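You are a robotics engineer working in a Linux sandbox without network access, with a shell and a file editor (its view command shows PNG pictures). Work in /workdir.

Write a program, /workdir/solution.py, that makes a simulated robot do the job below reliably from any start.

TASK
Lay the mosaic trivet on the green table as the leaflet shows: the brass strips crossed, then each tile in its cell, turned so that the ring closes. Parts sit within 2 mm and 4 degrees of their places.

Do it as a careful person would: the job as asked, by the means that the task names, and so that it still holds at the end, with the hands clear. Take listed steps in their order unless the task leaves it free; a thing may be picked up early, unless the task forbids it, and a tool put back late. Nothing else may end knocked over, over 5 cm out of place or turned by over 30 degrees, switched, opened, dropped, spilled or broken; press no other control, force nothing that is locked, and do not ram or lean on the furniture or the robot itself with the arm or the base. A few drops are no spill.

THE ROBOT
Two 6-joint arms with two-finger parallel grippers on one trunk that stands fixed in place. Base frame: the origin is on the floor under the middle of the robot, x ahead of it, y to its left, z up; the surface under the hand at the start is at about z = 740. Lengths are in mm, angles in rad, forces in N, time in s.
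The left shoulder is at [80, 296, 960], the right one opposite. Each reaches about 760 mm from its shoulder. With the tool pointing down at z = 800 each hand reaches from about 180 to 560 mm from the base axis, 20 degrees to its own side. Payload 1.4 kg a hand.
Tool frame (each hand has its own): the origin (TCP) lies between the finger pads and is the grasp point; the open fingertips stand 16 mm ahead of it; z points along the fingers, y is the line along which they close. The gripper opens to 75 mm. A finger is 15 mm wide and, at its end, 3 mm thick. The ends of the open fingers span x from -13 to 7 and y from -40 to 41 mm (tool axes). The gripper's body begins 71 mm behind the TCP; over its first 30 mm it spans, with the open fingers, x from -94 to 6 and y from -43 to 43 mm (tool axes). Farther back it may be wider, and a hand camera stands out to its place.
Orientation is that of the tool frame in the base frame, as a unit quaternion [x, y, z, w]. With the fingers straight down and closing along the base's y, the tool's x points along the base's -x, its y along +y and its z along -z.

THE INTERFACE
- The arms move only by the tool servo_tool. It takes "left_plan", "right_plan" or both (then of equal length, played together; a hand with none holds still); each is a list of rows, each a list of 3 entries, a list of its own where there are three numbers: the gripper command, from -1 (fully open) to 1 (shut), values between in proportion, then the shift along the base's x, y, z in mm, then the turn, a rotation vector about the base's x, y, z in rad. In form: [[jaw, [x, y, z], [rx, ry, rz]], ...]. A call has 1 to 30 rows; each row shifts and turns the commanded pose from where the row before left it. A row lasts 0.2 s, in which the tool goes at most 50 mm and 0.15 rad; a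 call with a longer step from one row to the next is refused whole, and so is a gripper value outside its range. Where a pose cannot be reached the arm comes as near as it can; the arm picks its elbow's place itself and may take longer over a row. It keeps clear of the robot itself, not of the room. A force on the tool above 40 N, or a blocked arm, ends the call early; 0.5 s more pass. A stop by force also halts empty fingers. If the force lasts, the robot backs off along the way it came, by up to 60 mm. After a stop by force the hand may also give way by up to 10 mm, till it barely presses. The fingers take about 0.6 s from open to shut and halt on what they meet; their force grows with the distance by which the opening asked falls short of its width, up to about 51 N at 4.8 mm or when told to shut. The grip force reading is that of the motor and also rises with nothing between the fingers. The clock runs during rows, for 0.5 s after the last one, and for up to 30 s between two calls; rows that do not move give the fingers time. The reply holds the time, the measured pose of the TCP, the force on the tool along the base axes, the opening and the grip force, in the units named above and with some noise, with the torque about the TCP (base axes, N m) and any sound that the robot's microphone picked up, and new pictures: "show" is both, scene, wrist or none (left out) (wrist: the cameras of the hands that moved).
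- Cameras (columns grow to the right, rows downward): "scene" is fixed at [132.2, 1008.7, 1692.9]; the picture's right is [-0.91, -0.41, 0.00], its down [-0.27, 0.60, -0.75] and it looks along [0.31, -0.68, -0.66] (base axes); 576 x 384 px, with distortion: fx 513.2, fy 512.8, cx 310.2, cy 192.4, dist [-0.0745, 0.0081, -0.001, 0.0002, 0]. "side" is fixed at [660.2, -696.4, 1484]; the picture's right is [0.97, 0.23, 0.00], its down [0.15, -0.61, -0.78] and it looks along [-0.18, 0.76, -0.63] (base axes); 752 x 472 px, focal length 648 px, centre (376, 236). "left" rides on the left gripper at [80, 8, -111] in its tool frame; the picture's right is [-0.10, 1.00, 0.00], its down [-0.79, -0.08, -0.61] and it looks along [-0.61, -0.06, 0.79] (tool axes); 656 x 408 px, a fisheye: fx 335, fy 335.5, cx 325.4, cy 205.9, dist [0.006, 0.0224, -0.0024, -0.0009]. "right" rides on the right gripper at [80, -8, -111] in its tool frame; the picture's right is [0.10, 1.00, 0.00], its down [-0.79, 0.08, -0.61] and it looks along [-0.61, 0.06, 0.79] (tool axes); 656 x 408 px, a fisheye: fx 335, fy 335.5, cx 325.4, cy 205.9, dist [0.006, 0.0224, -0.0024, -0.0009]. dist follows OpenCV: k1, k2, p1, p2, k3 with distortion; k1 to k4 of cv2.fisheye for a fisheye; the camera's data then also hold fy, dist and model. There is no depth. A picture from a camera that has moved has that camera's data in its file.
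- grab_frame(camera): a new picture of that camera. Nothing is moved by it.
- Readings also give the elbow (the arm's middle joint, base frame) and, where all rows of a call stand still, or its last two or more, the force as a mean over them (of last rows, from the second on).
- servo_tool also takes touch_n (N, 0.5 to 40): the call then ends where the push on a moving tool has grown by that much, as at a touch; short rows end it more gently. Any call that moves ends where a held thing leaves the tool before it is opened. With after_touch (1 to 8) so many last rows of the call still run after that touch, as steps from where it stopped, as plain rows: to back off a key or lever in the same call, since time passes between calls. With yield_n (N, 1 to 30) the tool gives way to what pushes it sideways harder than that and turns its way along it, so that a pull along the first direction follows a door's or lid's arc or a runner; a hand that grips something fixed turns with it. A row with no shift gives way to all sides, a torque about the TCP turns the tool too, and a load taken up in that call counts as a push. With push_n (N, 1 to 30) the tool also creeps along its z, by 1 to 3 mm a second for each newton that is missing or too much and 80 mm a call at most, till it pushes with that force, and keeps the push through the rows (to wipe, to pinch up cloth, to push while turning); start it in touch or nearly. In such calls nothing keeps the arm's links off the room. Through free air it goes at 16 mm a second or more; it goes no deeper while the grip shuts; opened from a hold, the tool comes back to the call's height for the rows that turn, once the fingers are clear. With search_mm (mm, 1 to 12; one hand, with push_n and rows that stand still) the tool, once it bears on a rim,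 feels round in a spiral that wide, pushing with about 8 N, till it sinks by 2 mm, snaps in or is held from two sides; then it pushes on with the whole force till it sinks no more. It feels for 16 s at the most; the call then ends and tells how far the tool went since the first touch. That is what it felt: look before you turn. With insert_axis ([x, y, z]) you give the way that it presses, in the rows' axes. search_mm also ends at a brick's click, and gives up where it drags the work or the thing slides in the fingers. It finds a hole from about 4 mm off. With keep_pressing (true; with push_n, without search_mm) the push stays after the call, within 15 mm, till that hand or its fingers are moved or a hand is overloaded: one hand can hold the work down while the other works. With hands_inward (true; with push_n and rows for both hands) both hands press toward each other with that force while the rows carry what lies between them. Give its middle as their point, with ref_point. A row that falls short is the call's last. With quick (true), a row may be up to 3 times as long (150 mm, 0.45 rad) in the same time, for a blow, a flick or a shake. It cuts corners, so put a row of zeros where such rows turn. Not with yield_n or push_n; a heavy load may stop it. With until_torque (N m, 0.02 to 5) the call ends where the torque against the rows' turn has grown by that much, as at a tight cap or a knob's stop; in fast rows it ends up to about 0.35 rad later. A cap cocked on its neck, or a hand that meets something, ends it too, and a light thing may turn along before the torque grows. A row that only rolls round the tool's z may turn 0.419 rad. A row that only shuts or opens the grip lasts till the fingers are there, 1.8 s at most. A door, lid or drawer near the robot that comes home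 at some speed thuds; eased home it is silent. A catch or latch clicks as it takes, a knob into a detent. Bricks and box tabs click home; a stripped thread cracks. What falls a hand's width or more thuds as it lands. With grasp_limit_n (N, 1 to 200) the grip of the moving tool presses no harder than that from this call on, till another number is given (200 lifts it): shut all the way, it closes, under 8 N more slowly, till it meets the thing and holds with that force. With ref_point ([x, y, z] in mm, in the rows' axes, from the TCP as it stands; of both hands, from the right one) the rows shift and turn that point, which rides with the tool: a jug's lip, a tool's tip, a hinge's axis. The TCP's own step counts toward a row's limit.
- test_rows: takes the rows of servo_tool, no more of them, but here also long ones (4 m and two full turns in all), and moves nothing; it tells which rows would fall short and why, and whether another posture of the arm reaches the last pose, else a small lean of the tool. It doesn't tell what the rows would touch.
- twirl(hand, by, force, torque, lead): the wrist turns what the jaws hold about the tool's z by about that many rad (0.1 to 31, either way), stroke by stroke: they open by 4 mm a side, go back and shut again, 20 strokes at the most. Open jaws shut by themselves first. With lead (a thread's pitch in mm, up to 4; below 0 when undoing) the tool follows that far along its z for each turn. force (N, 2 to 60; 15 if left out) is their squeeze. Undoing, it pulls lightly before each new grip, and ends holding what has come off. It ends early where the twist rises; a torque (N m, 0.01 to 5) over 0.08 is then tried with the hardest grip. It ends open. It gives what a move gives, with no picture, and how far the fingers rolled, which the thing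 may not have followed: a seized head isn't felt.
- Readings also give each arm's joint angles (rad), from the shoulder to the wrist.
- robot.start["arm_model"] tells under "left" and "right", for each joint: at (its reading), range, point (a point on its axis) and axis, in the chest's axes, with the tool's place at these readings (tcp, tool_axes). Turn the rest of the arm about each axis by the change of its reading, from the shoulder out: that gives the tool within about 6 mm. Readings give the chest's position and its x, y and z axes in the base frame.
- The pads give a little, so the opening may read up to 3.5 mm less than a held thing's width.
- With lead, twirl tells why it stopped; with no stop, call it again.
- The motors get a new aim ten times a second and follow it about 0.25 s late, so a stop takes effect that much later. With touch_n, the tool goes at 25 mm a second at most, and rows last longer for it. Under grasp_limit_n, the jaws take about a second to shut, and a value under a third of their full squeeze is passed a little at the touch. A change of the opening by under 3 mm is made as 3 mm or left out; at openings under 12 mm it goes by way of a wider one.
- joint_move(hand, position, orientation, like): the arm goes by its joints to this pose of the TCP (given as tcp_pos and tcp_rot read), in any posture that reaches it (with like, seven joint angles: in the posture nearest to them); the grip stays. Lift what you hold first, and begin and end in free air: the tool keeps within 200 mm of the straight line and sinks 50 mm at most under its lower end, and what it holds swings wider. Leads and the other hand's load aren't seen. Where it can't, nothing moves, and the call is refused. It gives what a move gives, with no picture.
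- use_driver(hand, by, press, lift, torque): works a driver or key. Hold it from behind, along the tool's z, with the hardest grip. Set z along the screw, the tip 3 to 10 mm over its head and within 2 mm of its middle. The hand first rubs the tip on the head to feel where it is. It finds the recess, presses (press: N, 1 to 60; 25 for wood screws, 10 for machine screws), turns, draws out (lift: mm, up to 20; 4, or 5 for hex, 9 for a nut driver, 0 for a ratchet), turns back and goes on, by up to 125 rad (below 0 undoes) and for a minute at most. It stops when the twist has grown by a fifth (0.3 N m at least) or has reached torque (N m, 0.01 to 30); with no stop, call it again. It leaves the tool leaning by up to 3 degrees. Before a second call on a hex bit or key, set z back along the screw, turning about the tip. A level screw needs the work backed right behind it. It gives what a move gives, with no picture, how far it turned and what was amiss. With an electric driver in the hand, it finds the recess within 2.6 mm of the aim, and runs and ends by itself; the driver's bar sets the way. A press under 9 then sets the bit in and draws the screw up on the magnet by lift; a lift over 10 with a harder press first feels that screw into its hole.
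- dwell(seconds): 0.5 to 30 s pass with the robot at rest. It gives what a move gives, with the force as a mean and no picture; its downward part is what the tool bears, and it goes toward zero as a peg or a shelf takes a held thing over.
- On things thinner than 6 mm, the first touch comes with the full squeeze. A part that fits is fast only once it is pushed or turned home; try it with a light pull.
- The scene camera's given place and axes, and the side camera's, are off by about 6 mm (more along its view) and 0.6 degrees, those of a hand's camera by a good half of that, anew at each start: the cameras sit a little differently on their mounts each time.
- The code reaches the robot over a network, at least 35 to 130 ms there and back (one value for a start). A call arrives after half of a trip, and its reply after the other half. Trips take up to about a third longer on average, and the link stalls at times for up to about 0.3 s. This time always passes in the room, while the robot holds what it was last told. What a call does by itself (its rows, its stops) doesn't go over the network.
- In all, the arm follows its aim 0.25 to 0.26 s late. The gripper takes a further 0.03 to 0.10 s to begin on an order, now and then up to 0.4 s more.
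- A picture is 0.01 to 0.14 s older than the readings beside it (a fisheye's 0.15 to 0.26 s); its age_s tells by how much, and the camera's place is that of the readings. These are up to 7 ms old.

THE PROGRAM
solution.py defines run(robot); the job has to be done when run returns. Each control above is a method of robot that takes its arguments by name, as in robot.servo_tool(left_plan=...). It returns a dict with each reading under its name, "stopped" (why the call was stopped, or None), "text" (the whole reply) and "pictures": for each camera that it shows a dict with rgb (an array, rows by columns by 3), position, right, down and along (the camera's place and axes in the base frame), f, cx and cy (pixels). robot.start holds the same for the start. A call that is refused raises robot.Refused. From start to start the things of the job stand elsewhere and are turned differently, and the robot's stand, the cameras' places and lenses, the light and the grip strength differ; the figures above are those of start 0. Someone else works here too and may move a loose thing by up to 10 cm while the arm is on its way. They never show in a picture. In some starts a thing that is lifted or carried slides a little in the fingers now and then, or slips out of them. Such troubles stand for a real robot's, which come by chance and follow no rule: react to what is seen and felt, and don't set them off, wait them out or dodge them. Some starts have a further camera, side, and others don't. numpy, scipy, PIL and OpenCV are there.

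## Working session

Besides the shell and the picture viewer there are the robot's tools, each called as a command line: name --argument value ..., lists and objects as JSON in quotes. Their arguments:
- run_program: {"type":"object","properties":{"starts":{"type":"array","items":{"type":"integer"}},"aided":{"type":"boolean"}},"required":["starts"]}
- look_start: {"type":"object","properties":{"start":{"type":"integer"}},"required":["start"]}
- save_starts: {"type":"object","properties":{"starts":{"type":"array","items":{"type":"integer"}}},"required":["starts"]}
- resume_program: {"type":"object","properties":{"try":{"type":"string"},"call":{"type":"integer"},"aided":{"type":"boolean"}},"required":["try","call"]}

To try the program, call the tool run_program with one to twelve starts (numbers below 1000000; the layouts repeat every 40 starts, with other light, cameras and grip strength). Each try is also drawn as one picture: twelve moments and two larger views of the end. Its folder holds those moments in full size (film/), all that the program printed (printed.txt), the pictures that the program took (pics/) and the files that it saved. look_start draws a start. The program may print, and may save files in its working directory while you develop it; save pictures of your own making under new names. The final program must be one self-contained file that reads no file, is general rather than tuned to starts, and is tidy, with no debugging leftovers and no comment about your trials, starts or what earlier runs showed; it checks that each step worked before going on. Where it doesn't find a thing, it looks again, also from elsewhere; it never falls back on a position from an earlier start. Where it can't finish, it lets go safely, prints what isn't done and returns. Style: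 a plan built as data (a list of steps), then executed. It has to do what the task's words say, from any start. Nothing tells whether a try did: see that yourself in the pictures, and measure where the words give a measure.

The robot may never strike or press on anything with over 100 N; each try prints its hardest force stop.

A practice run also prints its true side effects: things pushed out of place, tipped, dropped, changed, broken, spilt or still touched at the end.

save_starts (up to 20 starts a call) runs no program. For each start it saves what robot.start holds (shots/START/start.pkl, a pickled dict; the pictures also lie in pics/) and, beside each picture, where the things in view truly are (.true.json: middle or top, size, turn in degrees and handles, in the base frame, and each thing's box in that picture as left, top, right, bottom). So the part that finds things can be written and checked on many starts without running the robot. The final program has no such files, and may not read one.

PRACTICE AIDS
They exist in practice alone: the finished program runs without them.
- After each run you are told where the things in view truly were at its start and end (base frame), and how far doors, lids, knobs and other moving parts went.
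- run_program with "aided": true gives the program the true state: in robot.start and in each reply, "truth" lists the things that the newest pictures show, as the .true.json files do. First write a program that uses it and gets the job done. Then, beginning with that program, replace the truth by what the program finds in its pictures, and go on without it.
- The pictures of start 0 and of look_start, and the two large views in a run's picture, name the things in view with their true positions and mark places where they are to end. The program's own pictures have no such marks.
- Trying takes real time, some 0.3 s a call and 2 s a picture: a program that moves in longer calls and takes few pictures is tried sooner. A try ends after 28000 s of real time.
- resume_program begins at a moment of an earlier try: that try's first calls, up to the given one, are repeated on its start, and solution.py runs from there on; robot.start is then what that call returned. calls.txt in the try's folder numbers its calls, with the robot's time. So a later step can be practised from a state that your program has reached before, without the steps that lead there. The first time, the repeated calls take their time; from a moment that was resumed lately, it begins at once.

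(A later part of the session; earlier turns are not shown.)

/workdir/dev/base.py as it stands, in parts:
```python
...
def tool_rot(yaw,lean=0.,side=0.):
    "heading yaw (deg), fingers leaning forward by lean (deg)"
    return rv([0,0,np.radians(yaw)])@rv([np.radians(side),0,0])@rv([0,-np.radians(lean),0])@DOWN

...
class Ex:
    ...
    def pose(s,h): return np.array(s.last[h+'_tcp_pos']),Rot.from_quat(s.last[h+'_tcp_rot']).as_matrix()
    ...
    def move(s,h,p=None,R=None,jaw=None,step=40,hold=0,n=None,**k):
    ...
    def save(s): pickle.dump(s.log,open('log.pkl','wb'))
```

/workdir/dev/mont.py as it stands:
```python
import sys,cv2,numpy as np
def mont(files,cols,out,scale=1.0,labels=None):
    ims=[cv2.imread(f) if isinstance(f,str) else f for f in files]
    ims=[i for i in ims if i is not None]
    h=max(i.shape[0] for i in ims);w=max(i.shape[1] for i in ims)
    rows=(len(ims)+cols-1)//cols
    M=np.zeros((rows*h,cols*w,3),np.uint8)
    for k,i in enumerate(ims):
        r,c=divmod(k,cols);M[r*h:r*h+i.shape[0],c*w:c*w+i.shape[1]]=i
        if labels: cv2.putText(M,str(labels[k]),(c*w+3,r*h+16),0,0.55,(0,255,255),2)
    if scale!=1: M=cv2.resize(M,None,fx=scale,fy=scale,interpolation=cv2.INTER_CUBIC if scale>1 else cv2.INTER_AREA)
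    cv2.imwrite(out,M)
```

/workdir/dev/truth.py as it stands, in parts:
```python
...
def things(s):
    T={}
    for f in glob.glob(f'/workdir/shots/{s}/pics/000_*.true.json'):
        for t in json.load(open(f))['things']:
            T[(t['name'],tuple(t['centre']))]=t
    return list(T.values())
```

View /workdir/view/a.png

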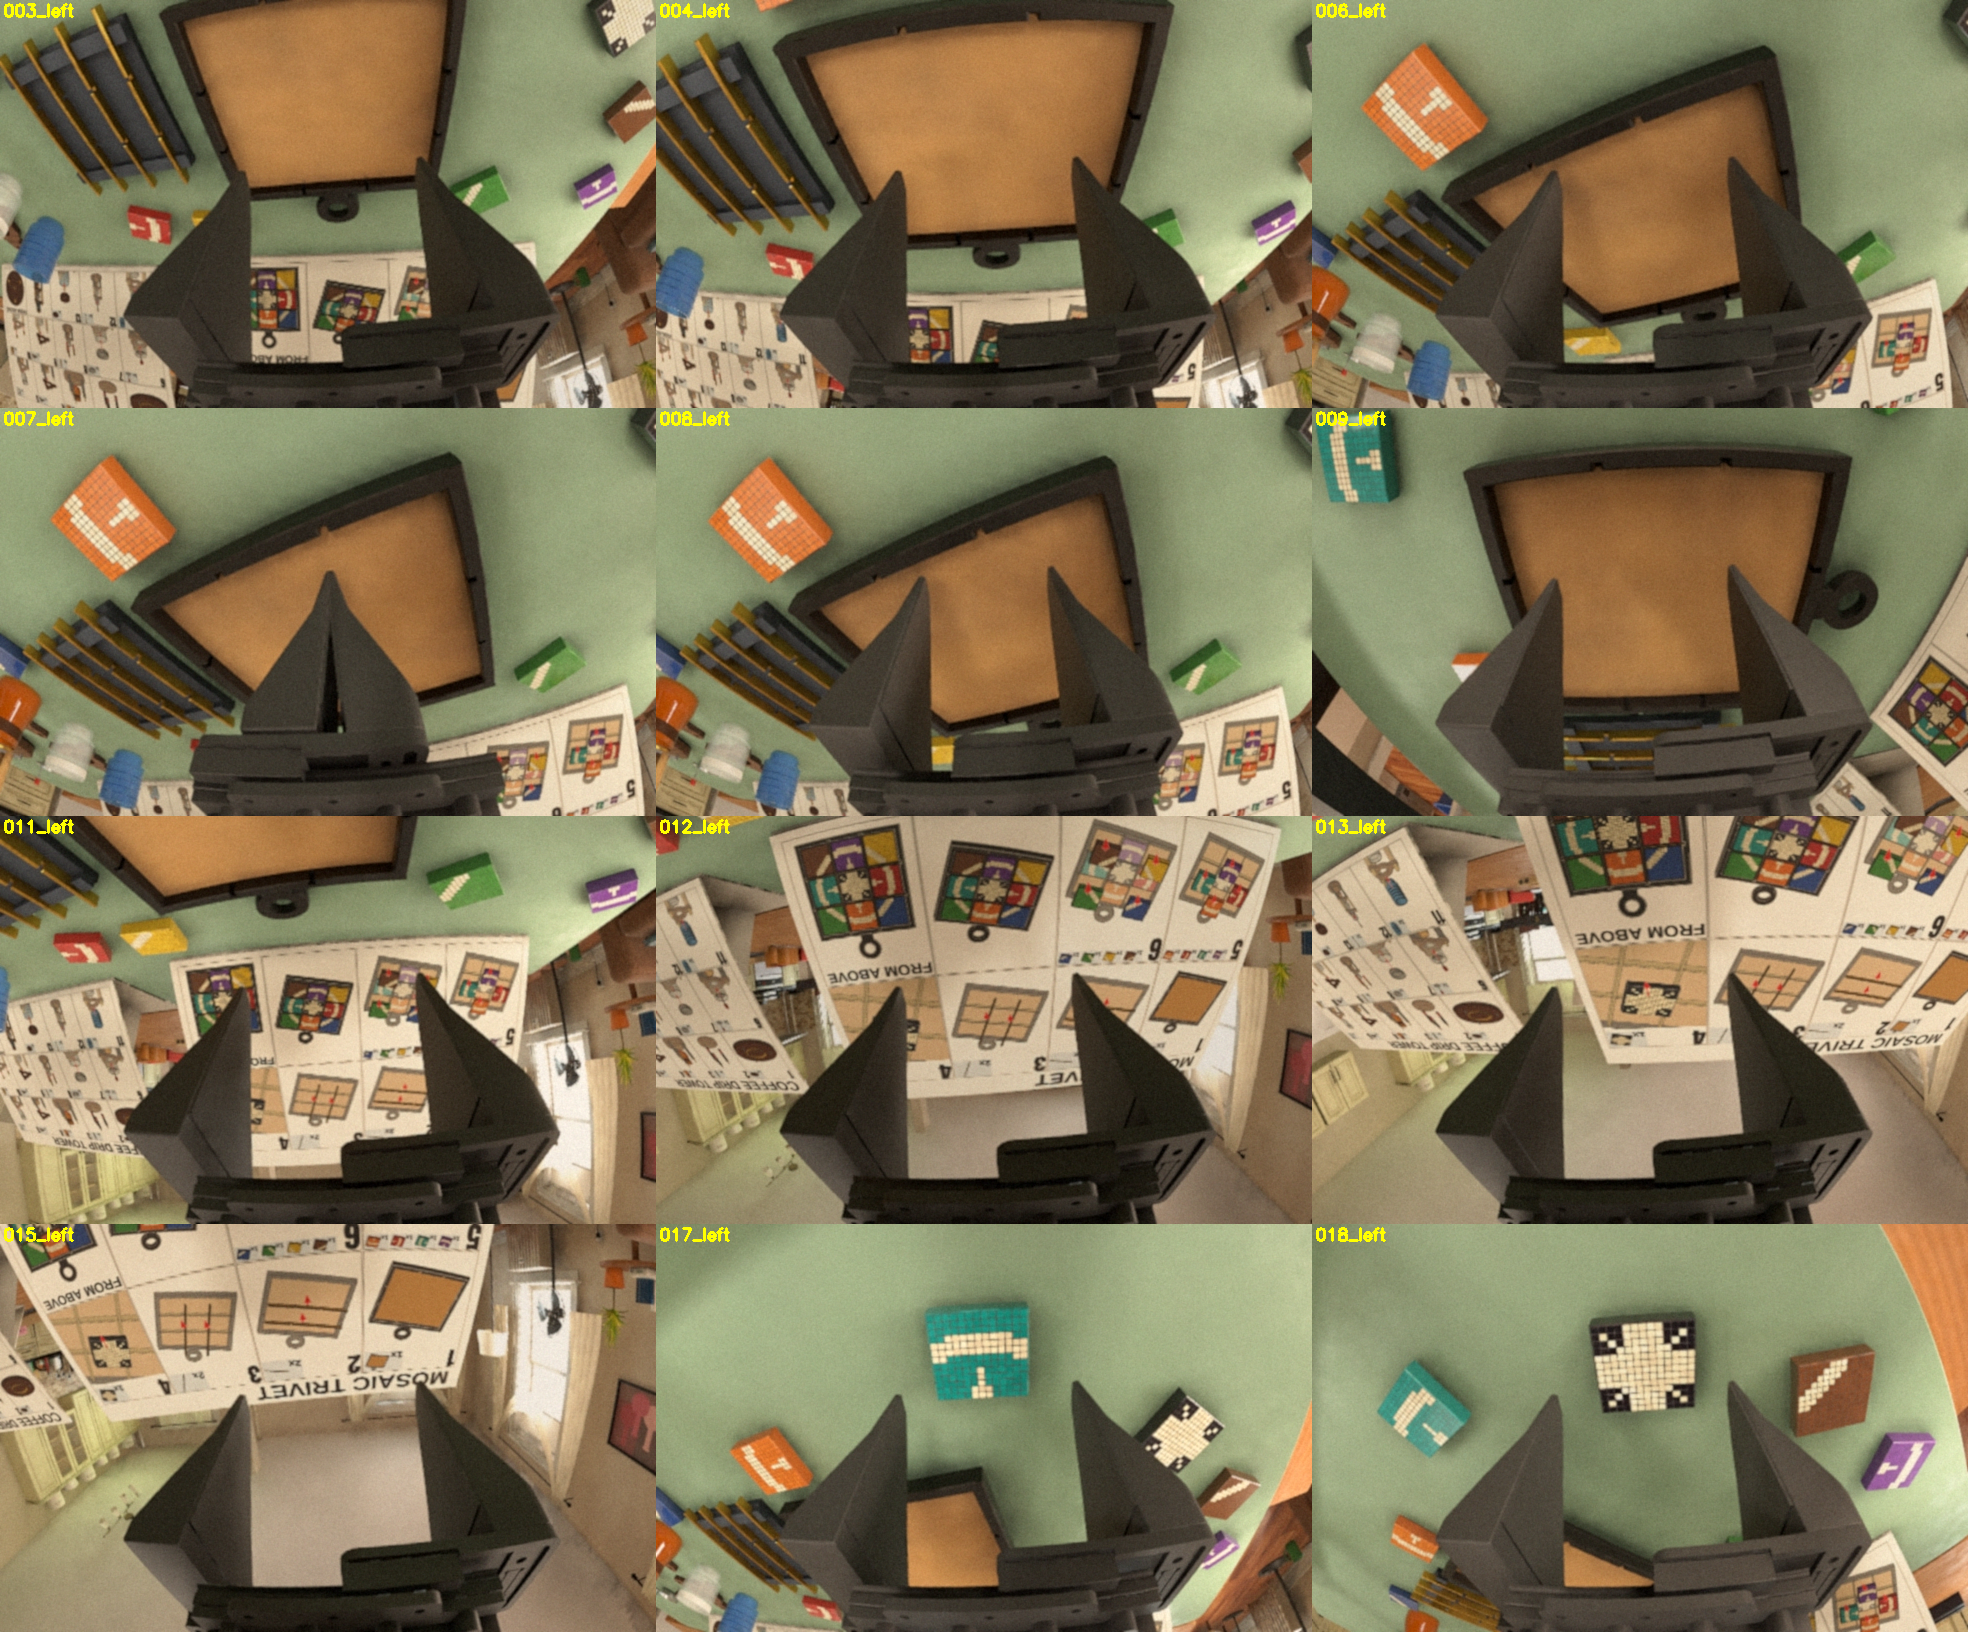

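View /workdir/view/b.png

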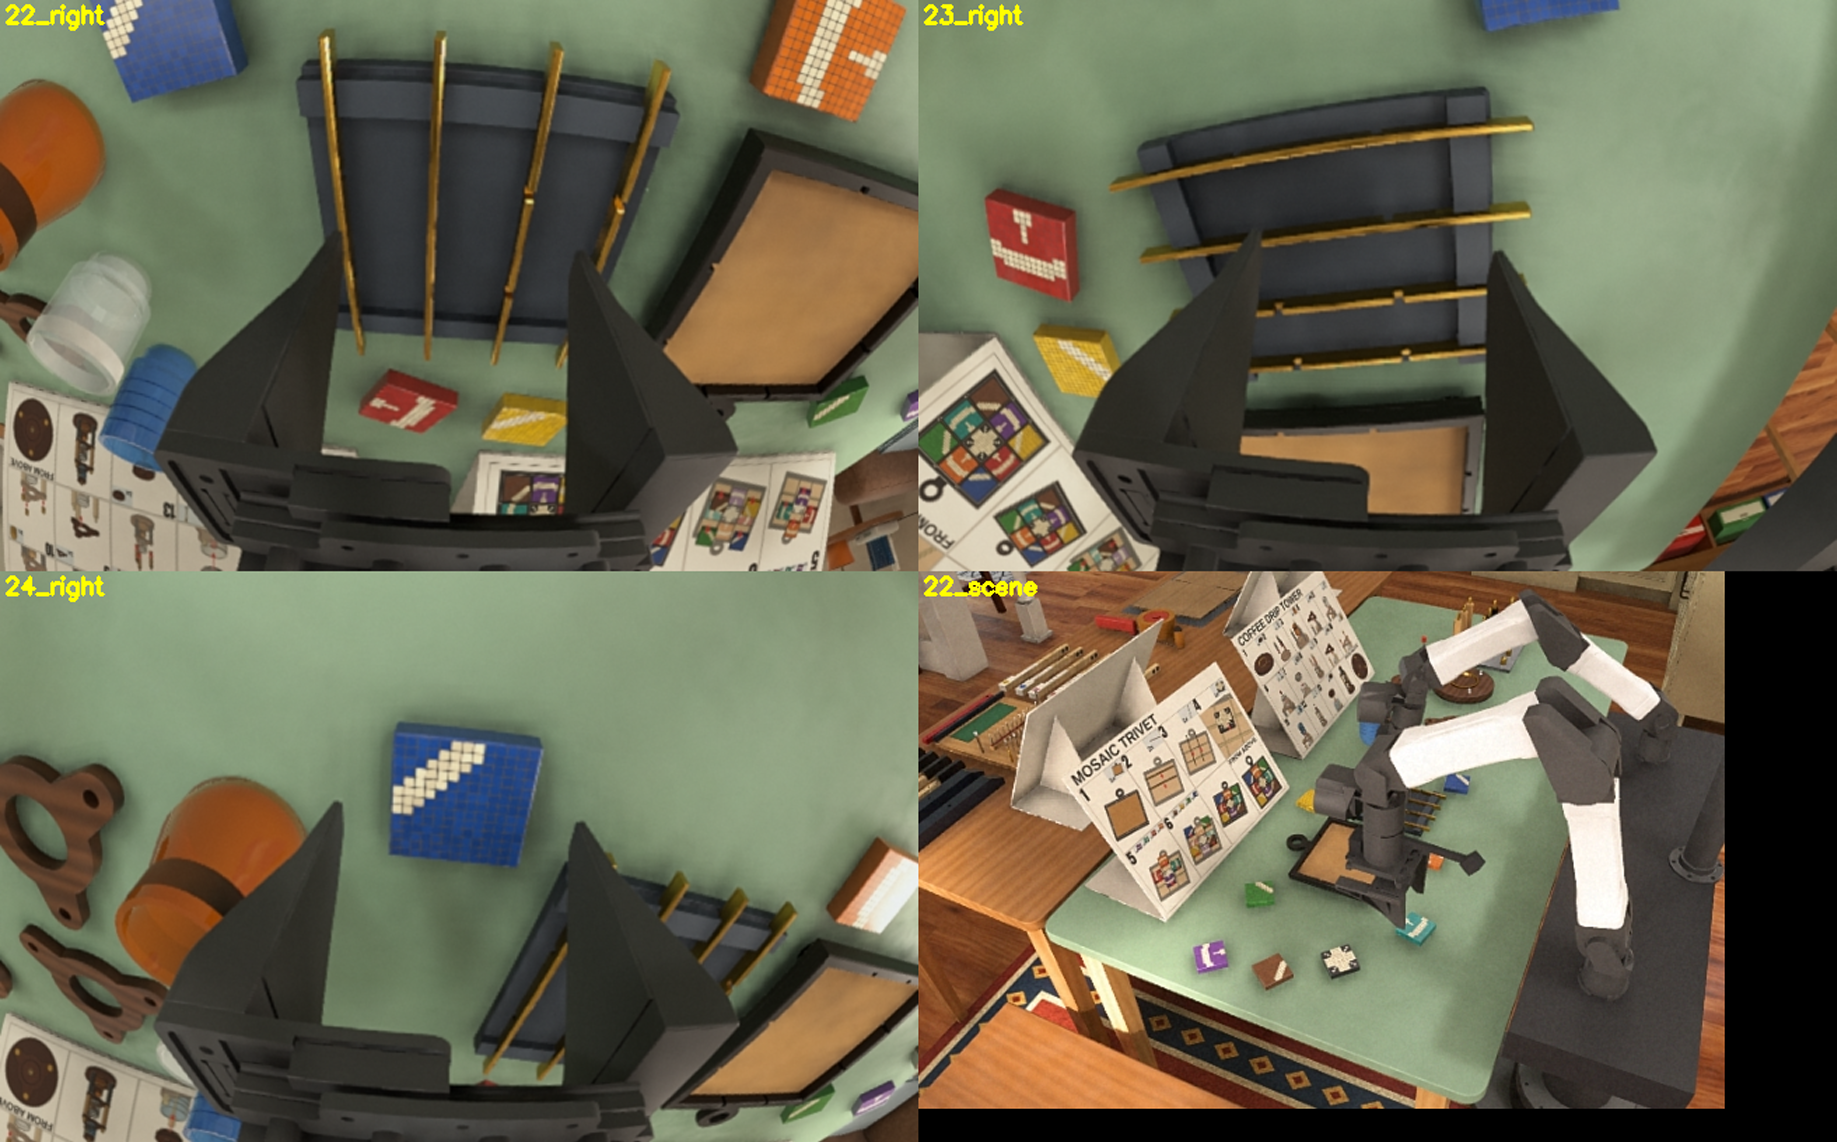

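```bash
cd /workdir; python3 -c "
import sys;sys.path.insert(0,'dev')
from mont import *
a=cv2.imread('runs/004_start0/pics/012_left.png')[0:270,100:640][::-1,::-1]
b=cv2.imread('runs/004_start0/pics/015_left.png')[0:200,0:540][::-1,::-1]
mont([a,b],1,'view/a.png',scale=3.2)
mont([f'shots/{i}/pics/000_side.png' for i in [1,2,3,4,5,6]],3,'view/b.png',scale=0.85)
"
```

```text
(no output)
```

View /workdir/view/a.png

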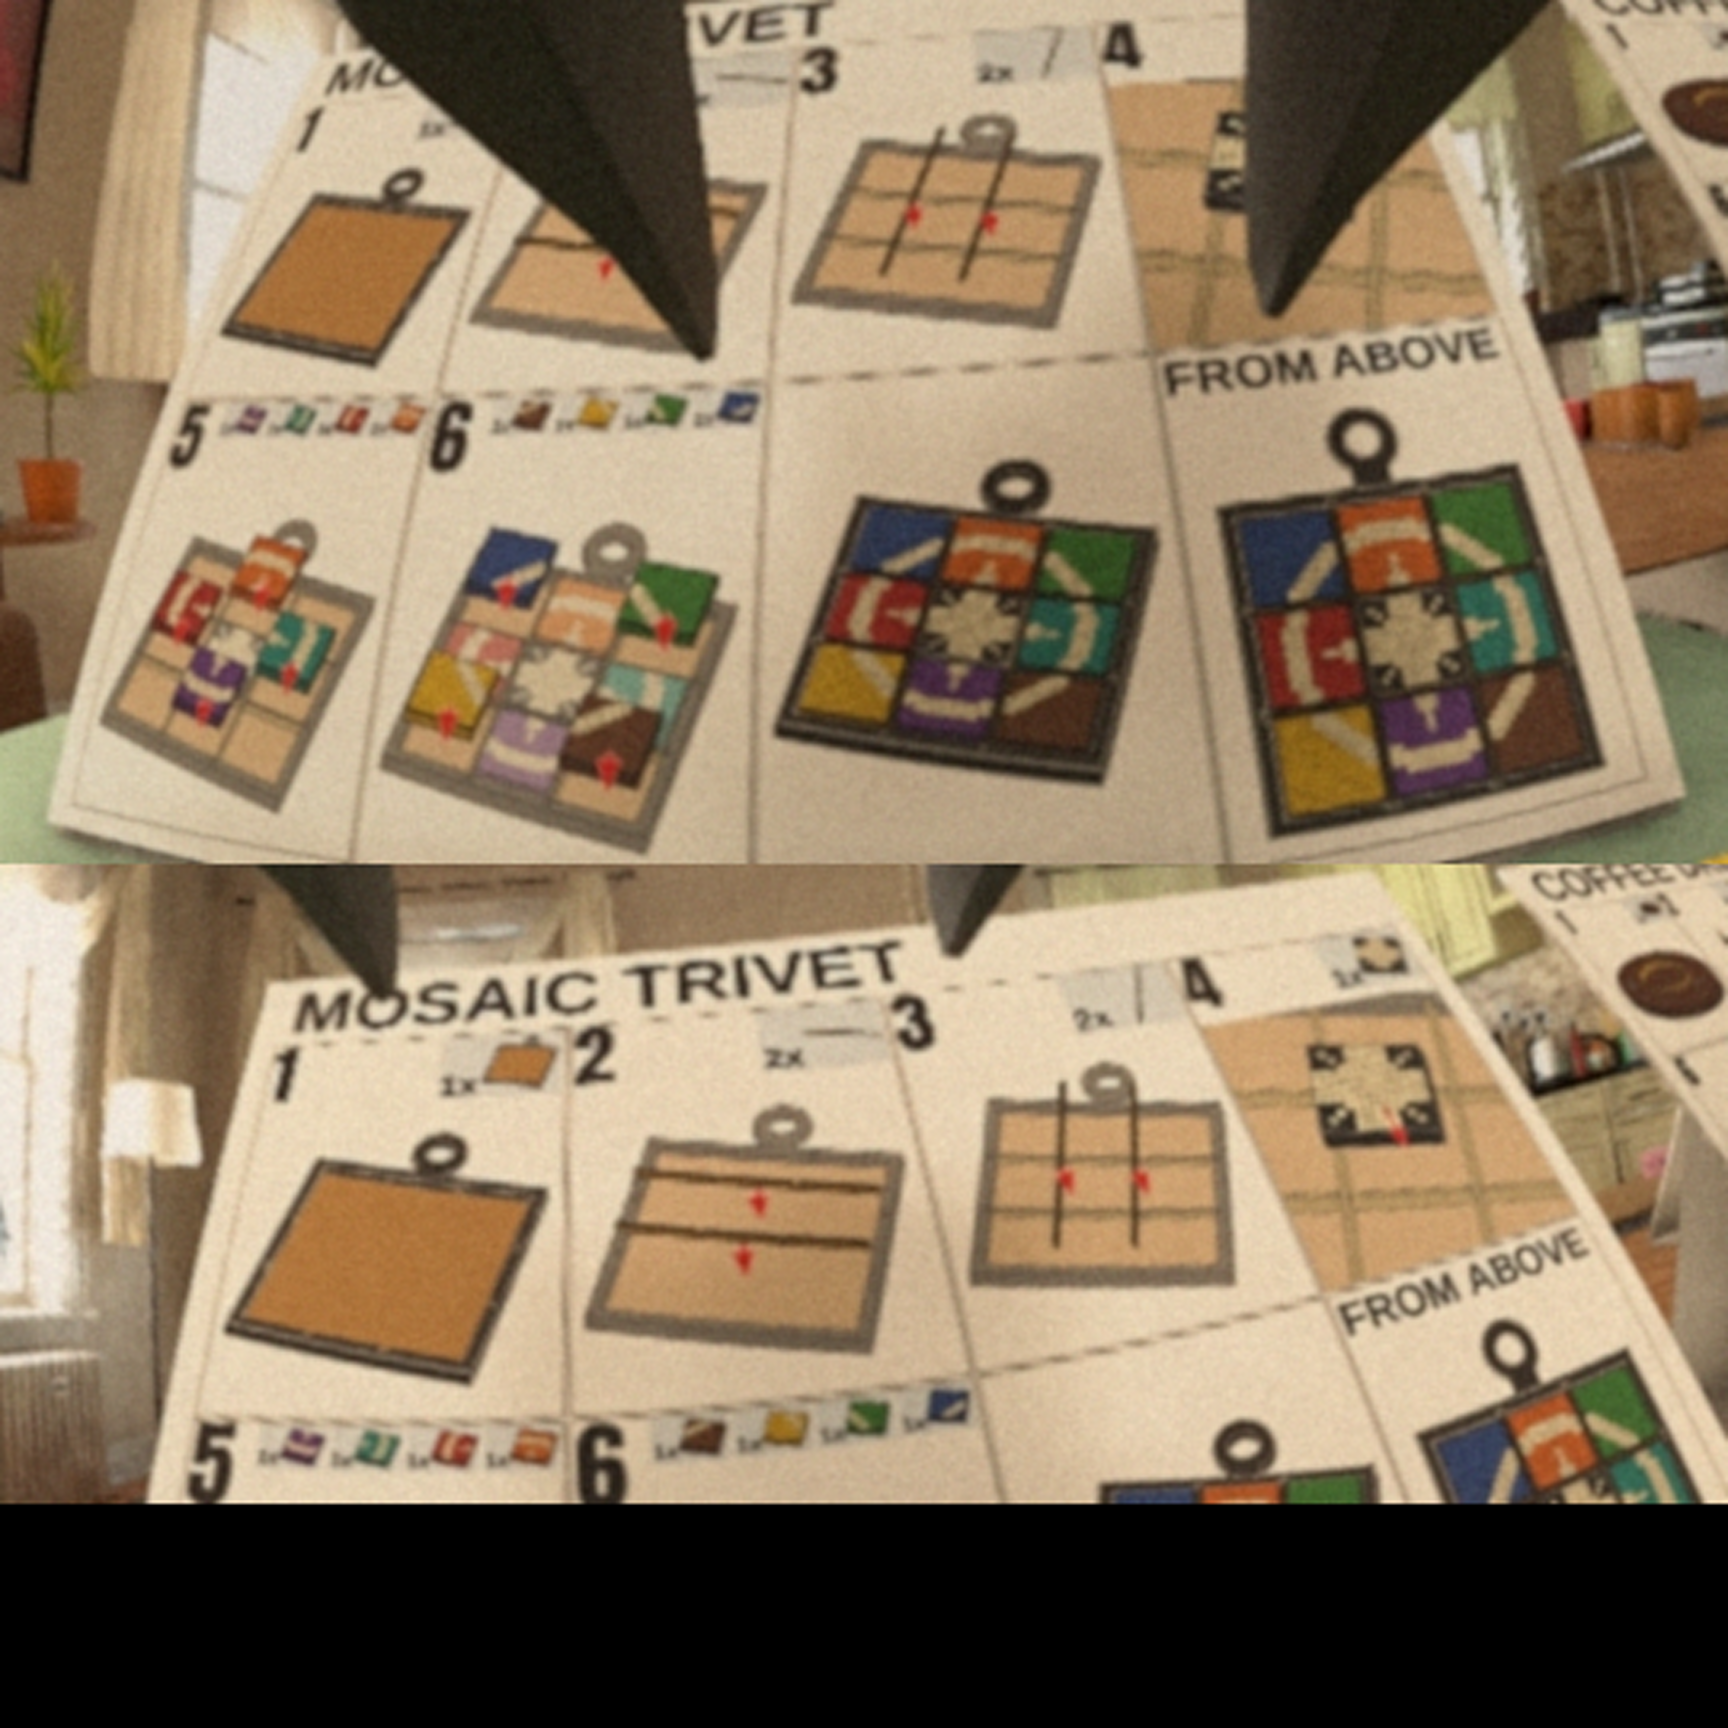

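```bash
cd /workdir; cat > dev/cam.py <<'E'
import numpy as np
class Cam:
    def __init__(s,p):
        s.c=np.array(p['position'],float)
        u,_,v=np.linalg.svd(np.array([p['right'],p['down'],p['along']],float).T); s.R=u@v
        s.f=np.array([p['f'],p.get('fy',p['f'])]);s.pp=np.array([p['cx'],p['cy']])
        s.model=p.get('model');s.k=np.array(p.get('dist',[0]*5),float);s.rgb=p.get('rgb')
    def local(s,X):
        k=s.k
        if s.model=='fisheye':
            r=np.hypot(X[...,0],X[...,1])+1e-12;t=np.arctan2(r,X[...,2]);t2=t*t
            d=t*(1+t2*(k[0]+t2*(k[1]+t2*(k[2]+t2*k[3]))))/r
            return X[...,:2]*d[...,None]*s.f+s.pp
        x=X[...,0]/X[...,2];y=X[...,1]/X[...,2];r2=x*x+y*y
        g=1+r2*(k[0]+r2*(k[1]+r2*k[4]))
        return np.stack([x*g+2*k[2]*x*y+k[3]*(r2+2*x*x),y*g+k[2]*(r2+2*y*y)+2*k[3]*x*y],-1)*s.f+s.pp
    def proj(s,P): return s.local((np.asarray(P,float)-s.c)@s.R)
    def lray(s,uv):
        m=(np.asarray(uv,float)-s.pp)/s.f;k=s.k
        if s.model=='fisheye':
            d=np.linalg.norm(m,axis=-1)+1e-12;t=d.copy()
            for _ in range(12):
                t2=t*t;t=d/(1+t2*(k[0]+t2*(k[1]+t2*(k[2]+t2*k[3]))))
            return np.concatenate([m*(np.sin(t)/d)[...,None],np.cos(t)[...,None]],-1)
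        x=m.copy()
        for _ in range(12):
            X=np.concatenate([x,np.ones(x.shape[:-1]+(1,))],-1)
            x=x+m-(s.local(X)-s.pp)/s.f
        X=np.concatenate([x,np.ones(x.shape[:-1]+(1,))],-1)
        return X/np.linalg.norm(X,axis=-1,keepdims=True)
    def ray(s,uv): return s.lray(uv)@s.R.T
    def hit(s,uv,z):
        d=s.ray(uv);return s.c+d*((z-s.c[2])/d[...,2])[...,None]
def tri(cams,uvs):
    A=0;b=0
    for c,u in zip(cams,uvs):
        d=c.ray(np.array(u,float));M=np.eye(3)-np.outer(d,d);A=A+M;b=b+M@c.c
    return np.linalg.solve(A,b)
E
python3 -c "
import sys;sys.path.insert(0,'dev')
from mont import *;from cam import *;from truth import *
import pickle
d=pickle.load(open('shots/0/start.pkl','rb'))['pictures']
a,b=Cam(d['scene']),Cam(d['side'])
TR=tri([a,b],[(60+610/4,50+60/4),(250+1363/3,80+507/3)]);TL=tri([a,b],[(60+170/4,50+392/4),(250+1293/3,80+30/3)]);BR=tri([a,b],[(60+820/4,50+417/4),(250+863/3,80+855/3)])
BL=a.hit(np.array([60+465/4,50+798/4]),741)
print(TL,TR,BR,BL)
ims=[];lab=[]
for s in range(30):
    T=[t for t in things(s) if 'carafe' in t['name']]
    if not T: continue
    off=np.array(T[0]['centre'])-[470,-280,774]
    d=pickle.load(open(f'shots/{s}/start.pkl','rb'))['pictures']
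    n=np.cross(TR-TL,BR-TR);n/=np.linalg.norm(n)
    cams=[Cam(d[k]) for k in('scene','side')]
    c=max(cams,key=lambda c:-(BR+off-c.c)@n*np.sign(n[0])*-1/np.linalg.norm(BR+off-c.c)**2*c.f[0])
    u,v=np.meshgrid(np.linspace(0.45,1.05,330),np.linspace(0.5,1.05,220))
    P=TL+off+u[...,None]*(TR-TL)+v[...,None]*(BR-TR)
    uv=c.proj(P).astype(np.float32)
    ims.append(cv2.remap(c.rgb[...,::-1],uv[...,0],uv[...,1],cv2.INTER_CUBIC));lab.append(s)
mont(ims,5,'view/a.png',labels=lab)
"
```

```text
[ 925.52493722  360.30764572 1010.24657646] [ 900.59621856  -63.95695134 1016.67503246] [751.42222443 -57.58747817 761.69959726] [791.5686865  357.73121588 741.        ]
```

View /workdir/view/a.png

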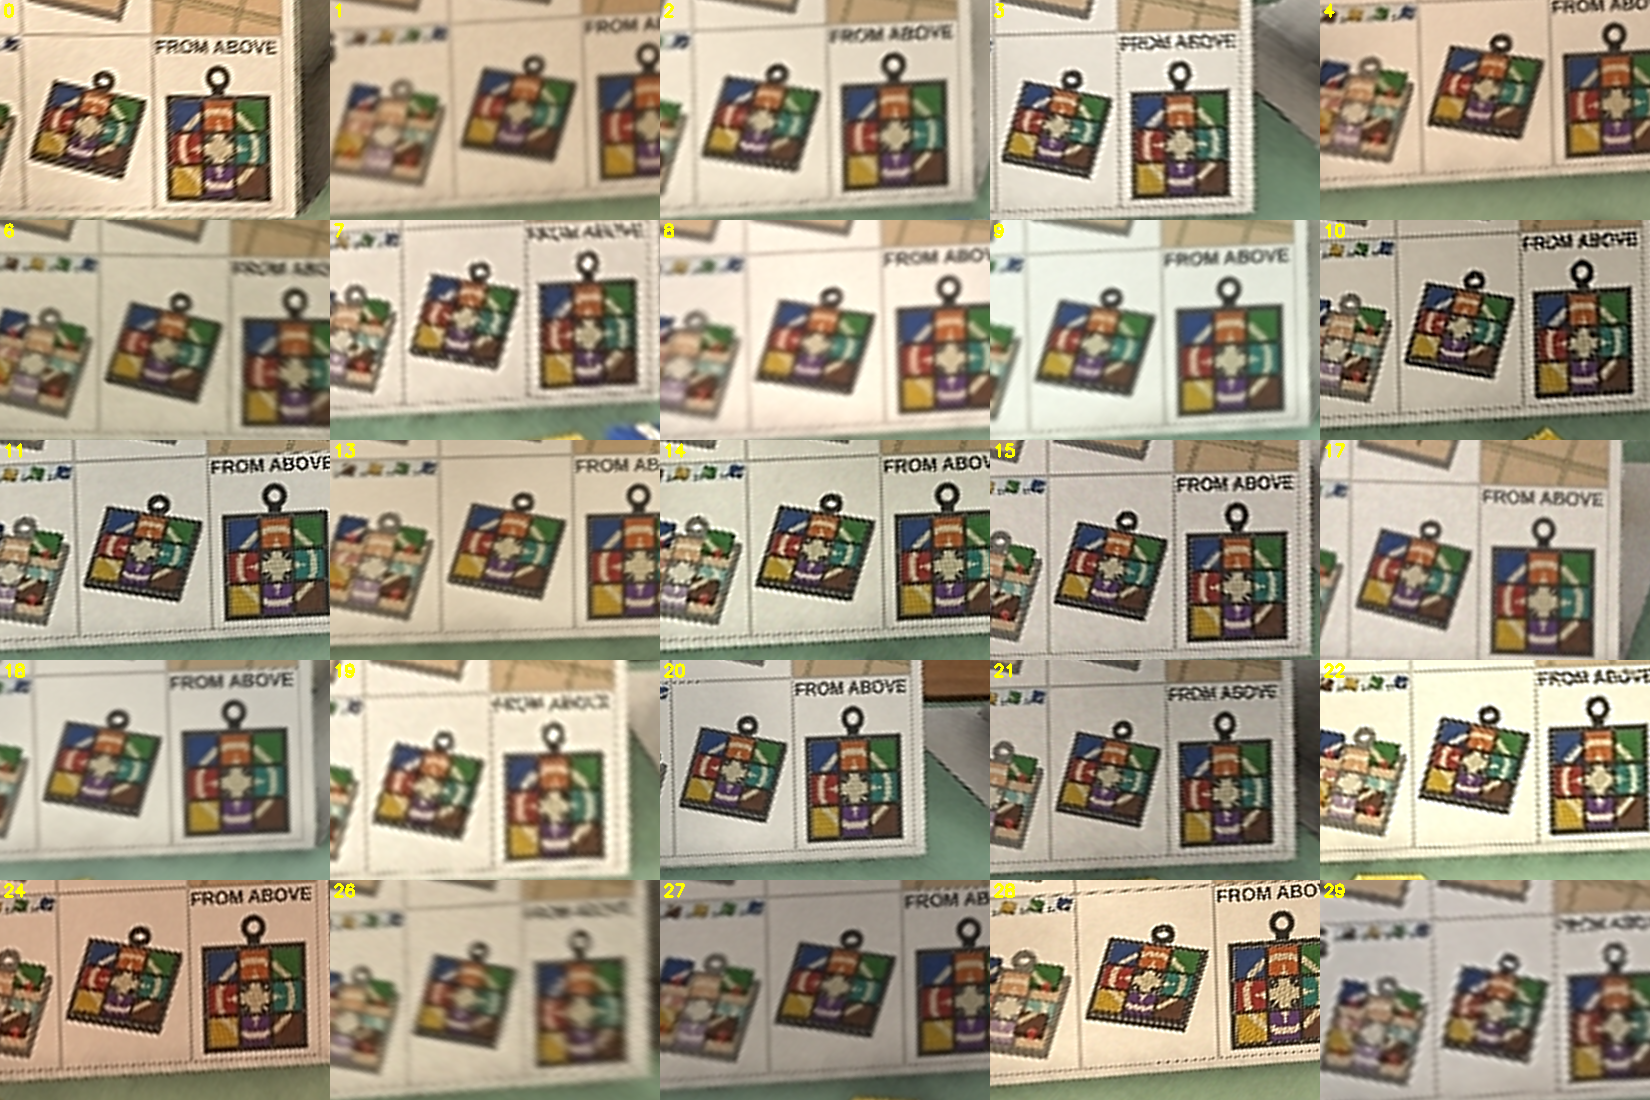

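```bash
cd /workdir; python3 -c "
import sys;sys.path.insert(0,'dev')
from mont import *
g=lambda a:(255*(a/255.)**0.6).astype(np.uint8)
a=cv2.imread('runs/004_start0/pics/009_left.png')[20:230,140:580]
b=cv2.imread('runs/004_start0/pics/004_left.png')[0:200,100:540]
mont([g(a),g(b)],1,'view/a.png',scale=3.6)
"
```

```text
(no output)
```

View /workdir/view/a.png

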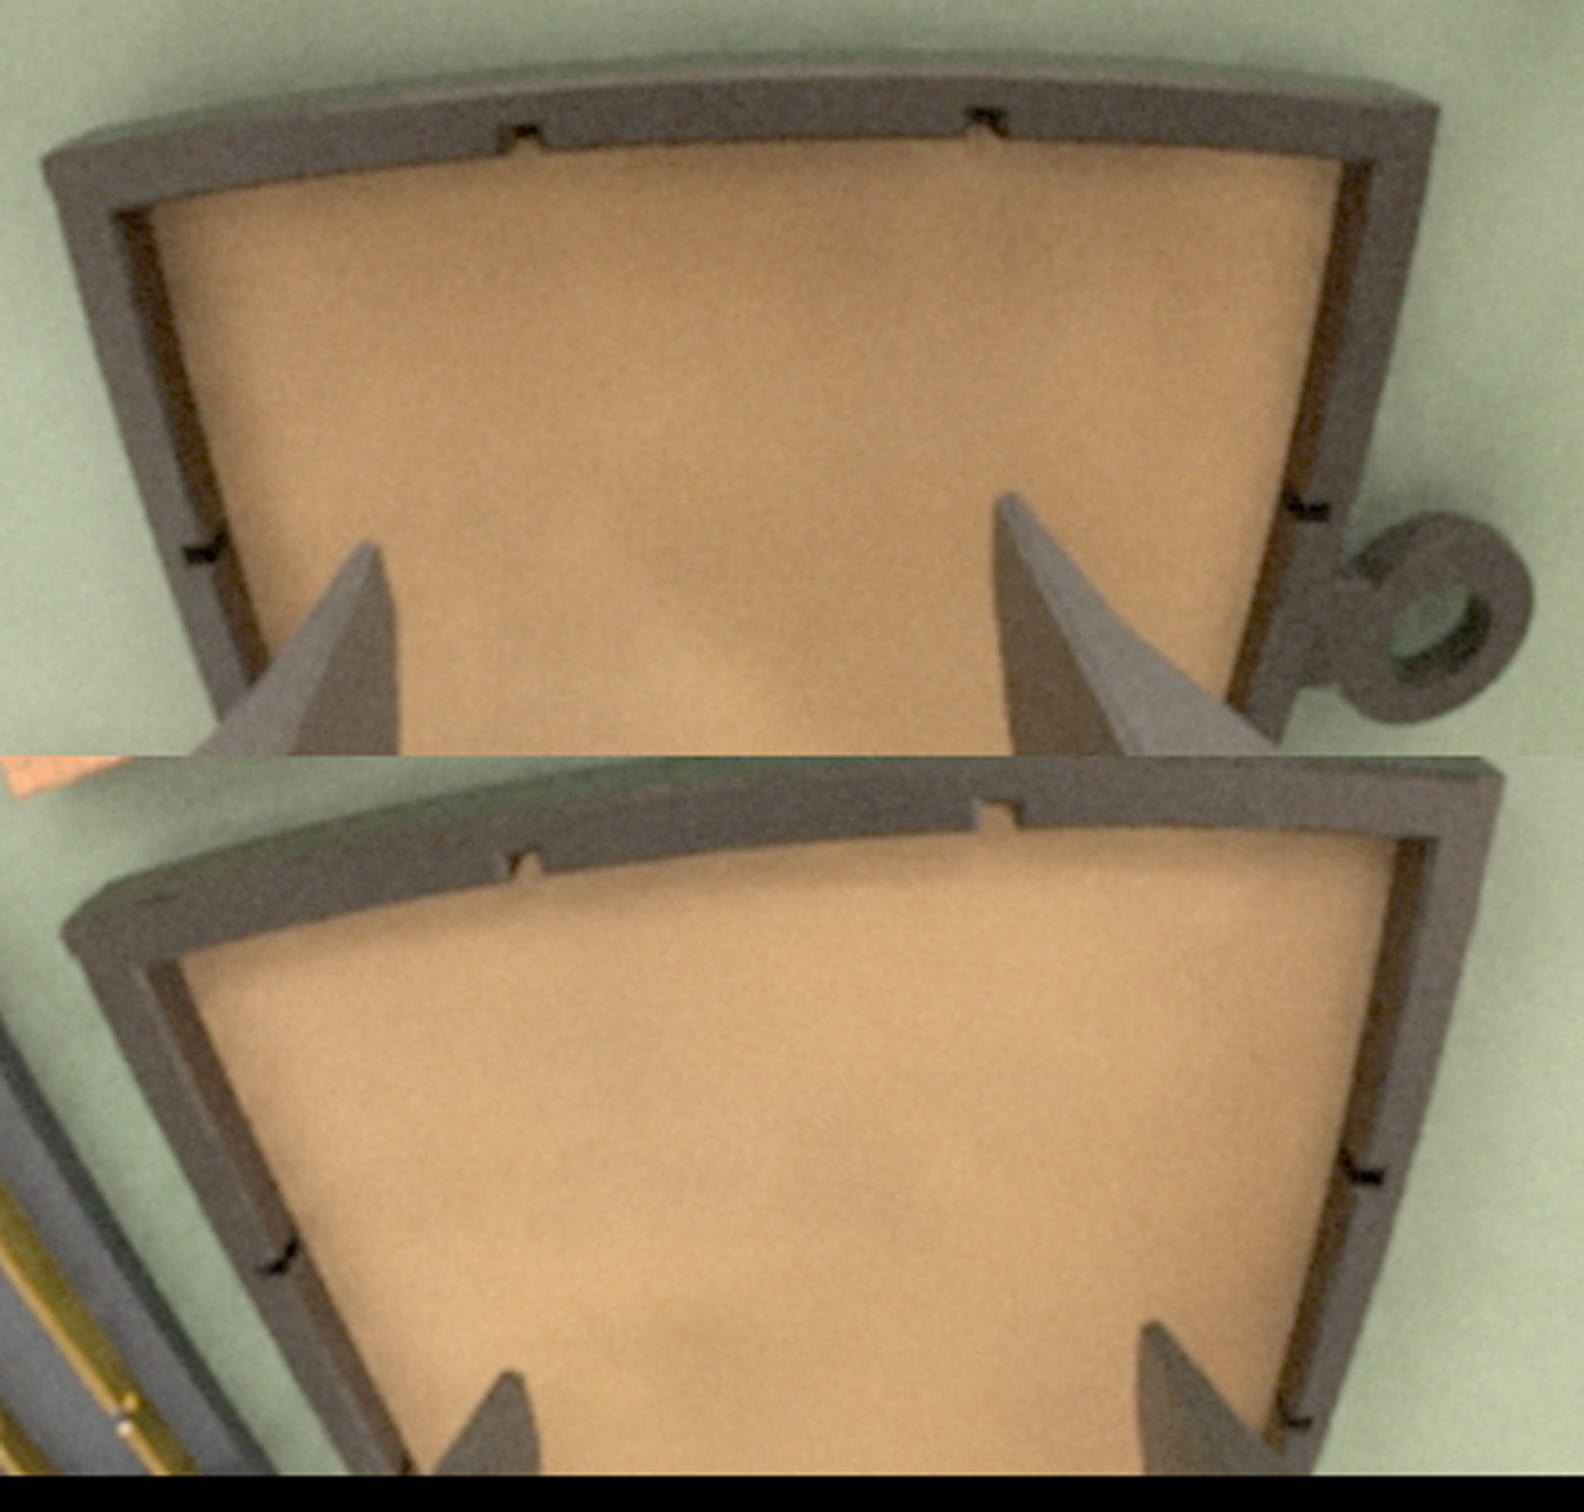

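```bash
cd /workdir; python3 -c "
import sys;sys.path.insert(0,'dev')
from mont import *
ims=[];lab=[]
for s in range(30):
    for h in('left','right'):
        a=cv2.imread(f'shots/{s}/pics/000_{h}.png')
        ims.append(a[140:260,200:460]);lab.append(f'{s}{h[0]}')
mont(ims,7,'view/a.png',labels=lab)
"
```

```text
(no output)
```

View /workdir/view/a.png

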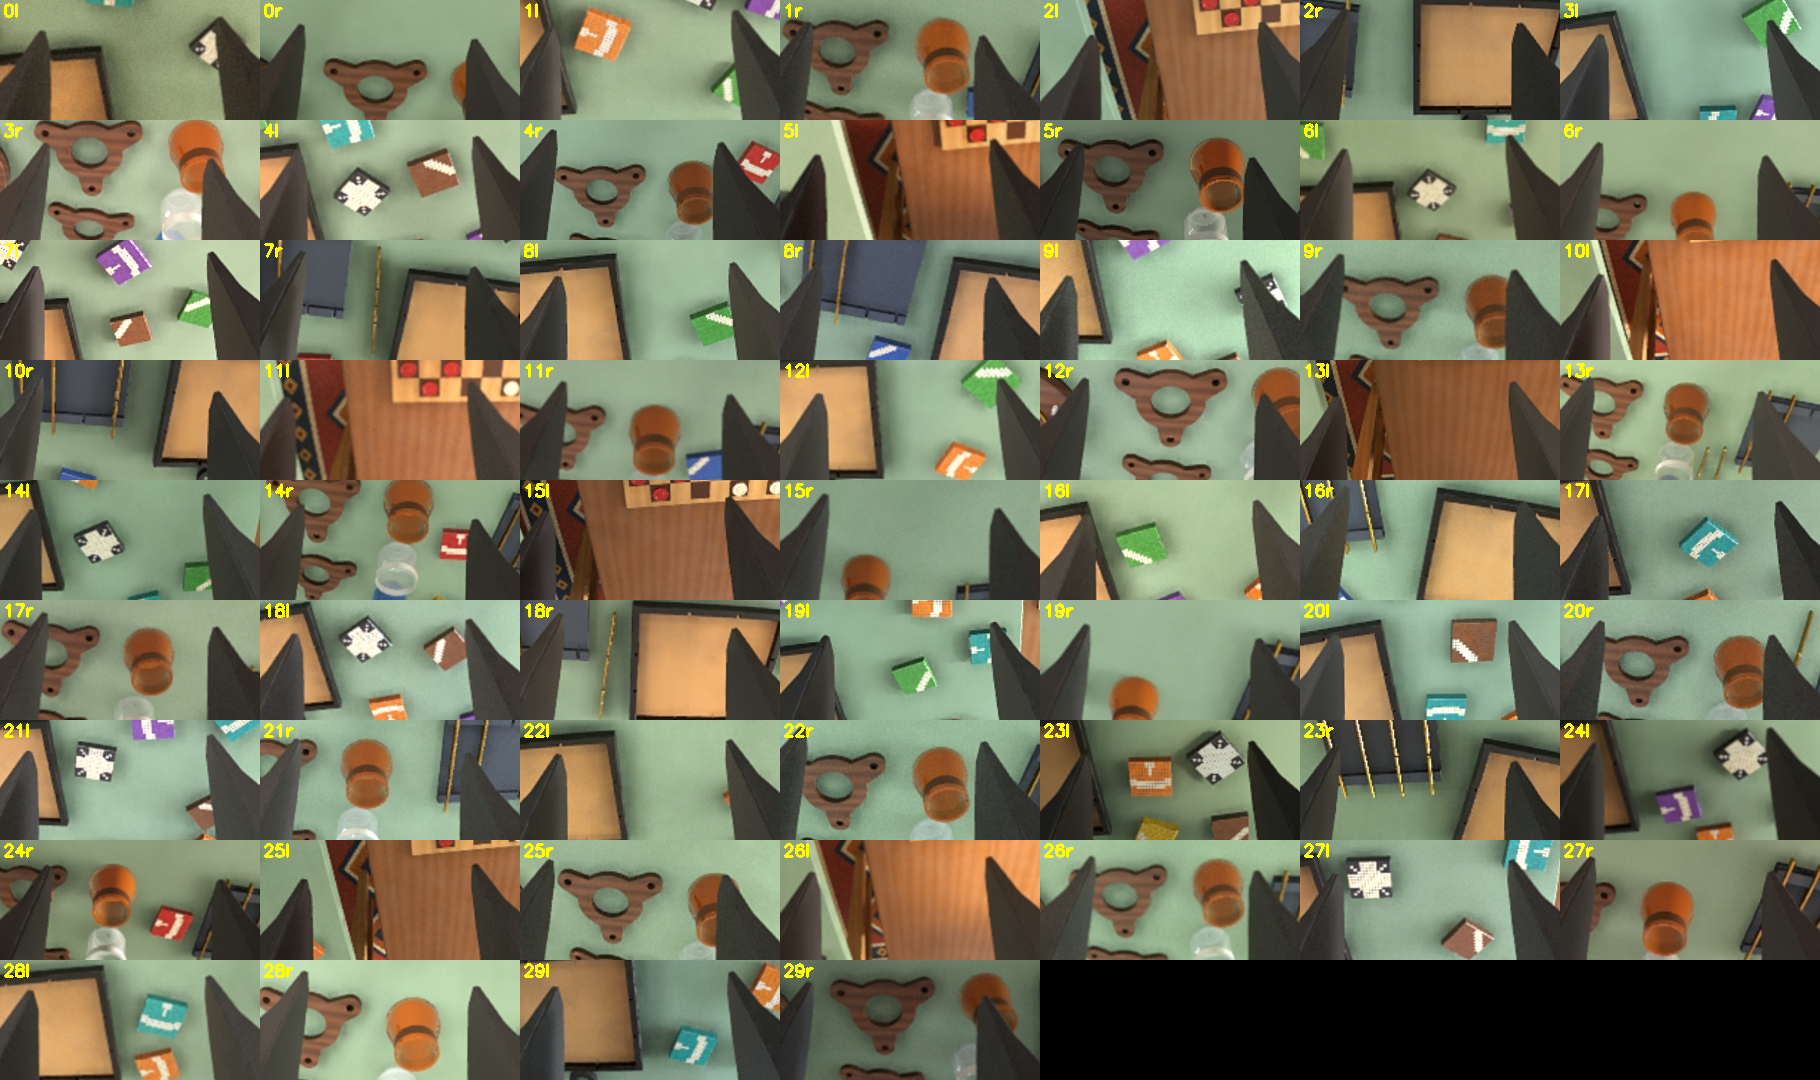

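```bash
cd /workdir; cat > dev/ex2.py <<'E'
def run(robot):
    e=Ex(robot)
    try:
        e.move('left',[300,350,960],tool_rot(0,0))
        h='right'
        e.move(h,[400,-60,860],tool_rot(0,20),show='wrist')
        e.move(h,[390,-70,800],tool_rot(-8,35),show='wrist')
        e.move(h,[380,-50,785],tool_rot(-8,45),show='wrist')
        e.move(h,[500,-20,800],tool_rot(0,30),show='wrist')
        e.move(h,[600,-20,800],tool_rot(0,45),show='wrist')
        e.move(h,[630,-55,795],tool_rot(0,50),show='wrist')
        e.move(h,[520,-40,840],tool_rot(0,20),show='wrist')
        e.move(h,[480,-60,820],tool_rot(80,20),show='wrist')
        e.move(h,[490,-90,795],tool_rot(82,42),show='wrist')
        e.move(h,[470,90,795],tool_rot(85,45),show='wrist')
        e.move(h,[480,-40,830],tool_rot(45,10),show='wrist')
        e.move(h,[430,-60,790],tool_rot(0,0),show='wrist')
        e.move(h,[450,-40,800],tool_rot(-45,0),show='wrist')
        e.move(h,[450,-40,820],tool_rot(-80,-5),show='wrist')
        e.move(h,[450,-40,860],tool_rot(0,0,15),show='wrist')
        e.move(h,[470,-40,800],tool_rot(0,10),jaw=1,show='wrist')
        e.move(h,[470,-40,785],tool_rot(0,10),show='wrist')
        e.move(h,[470,-40,750],tool_rot(0,10),step=3,touch_n=4,show='wrist')
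        p,R=e.pose(h)
        e.cmd[h]=(p,R)
        e.move(h,p+[0,0,2],show='none')
        for k in range(7):
            e.move(h,e.cmd[h][0]+[-15 if k>3 else -20,0,0],step=5,show='wrist' if k>2 else 'none')
        e.move(h,e.cmd[h][0]+[10,0,60],show='both')
    finally: e.save()
E
cat dev/base.py dev/ex2.py > solution.py
```

```text
(no output)
```

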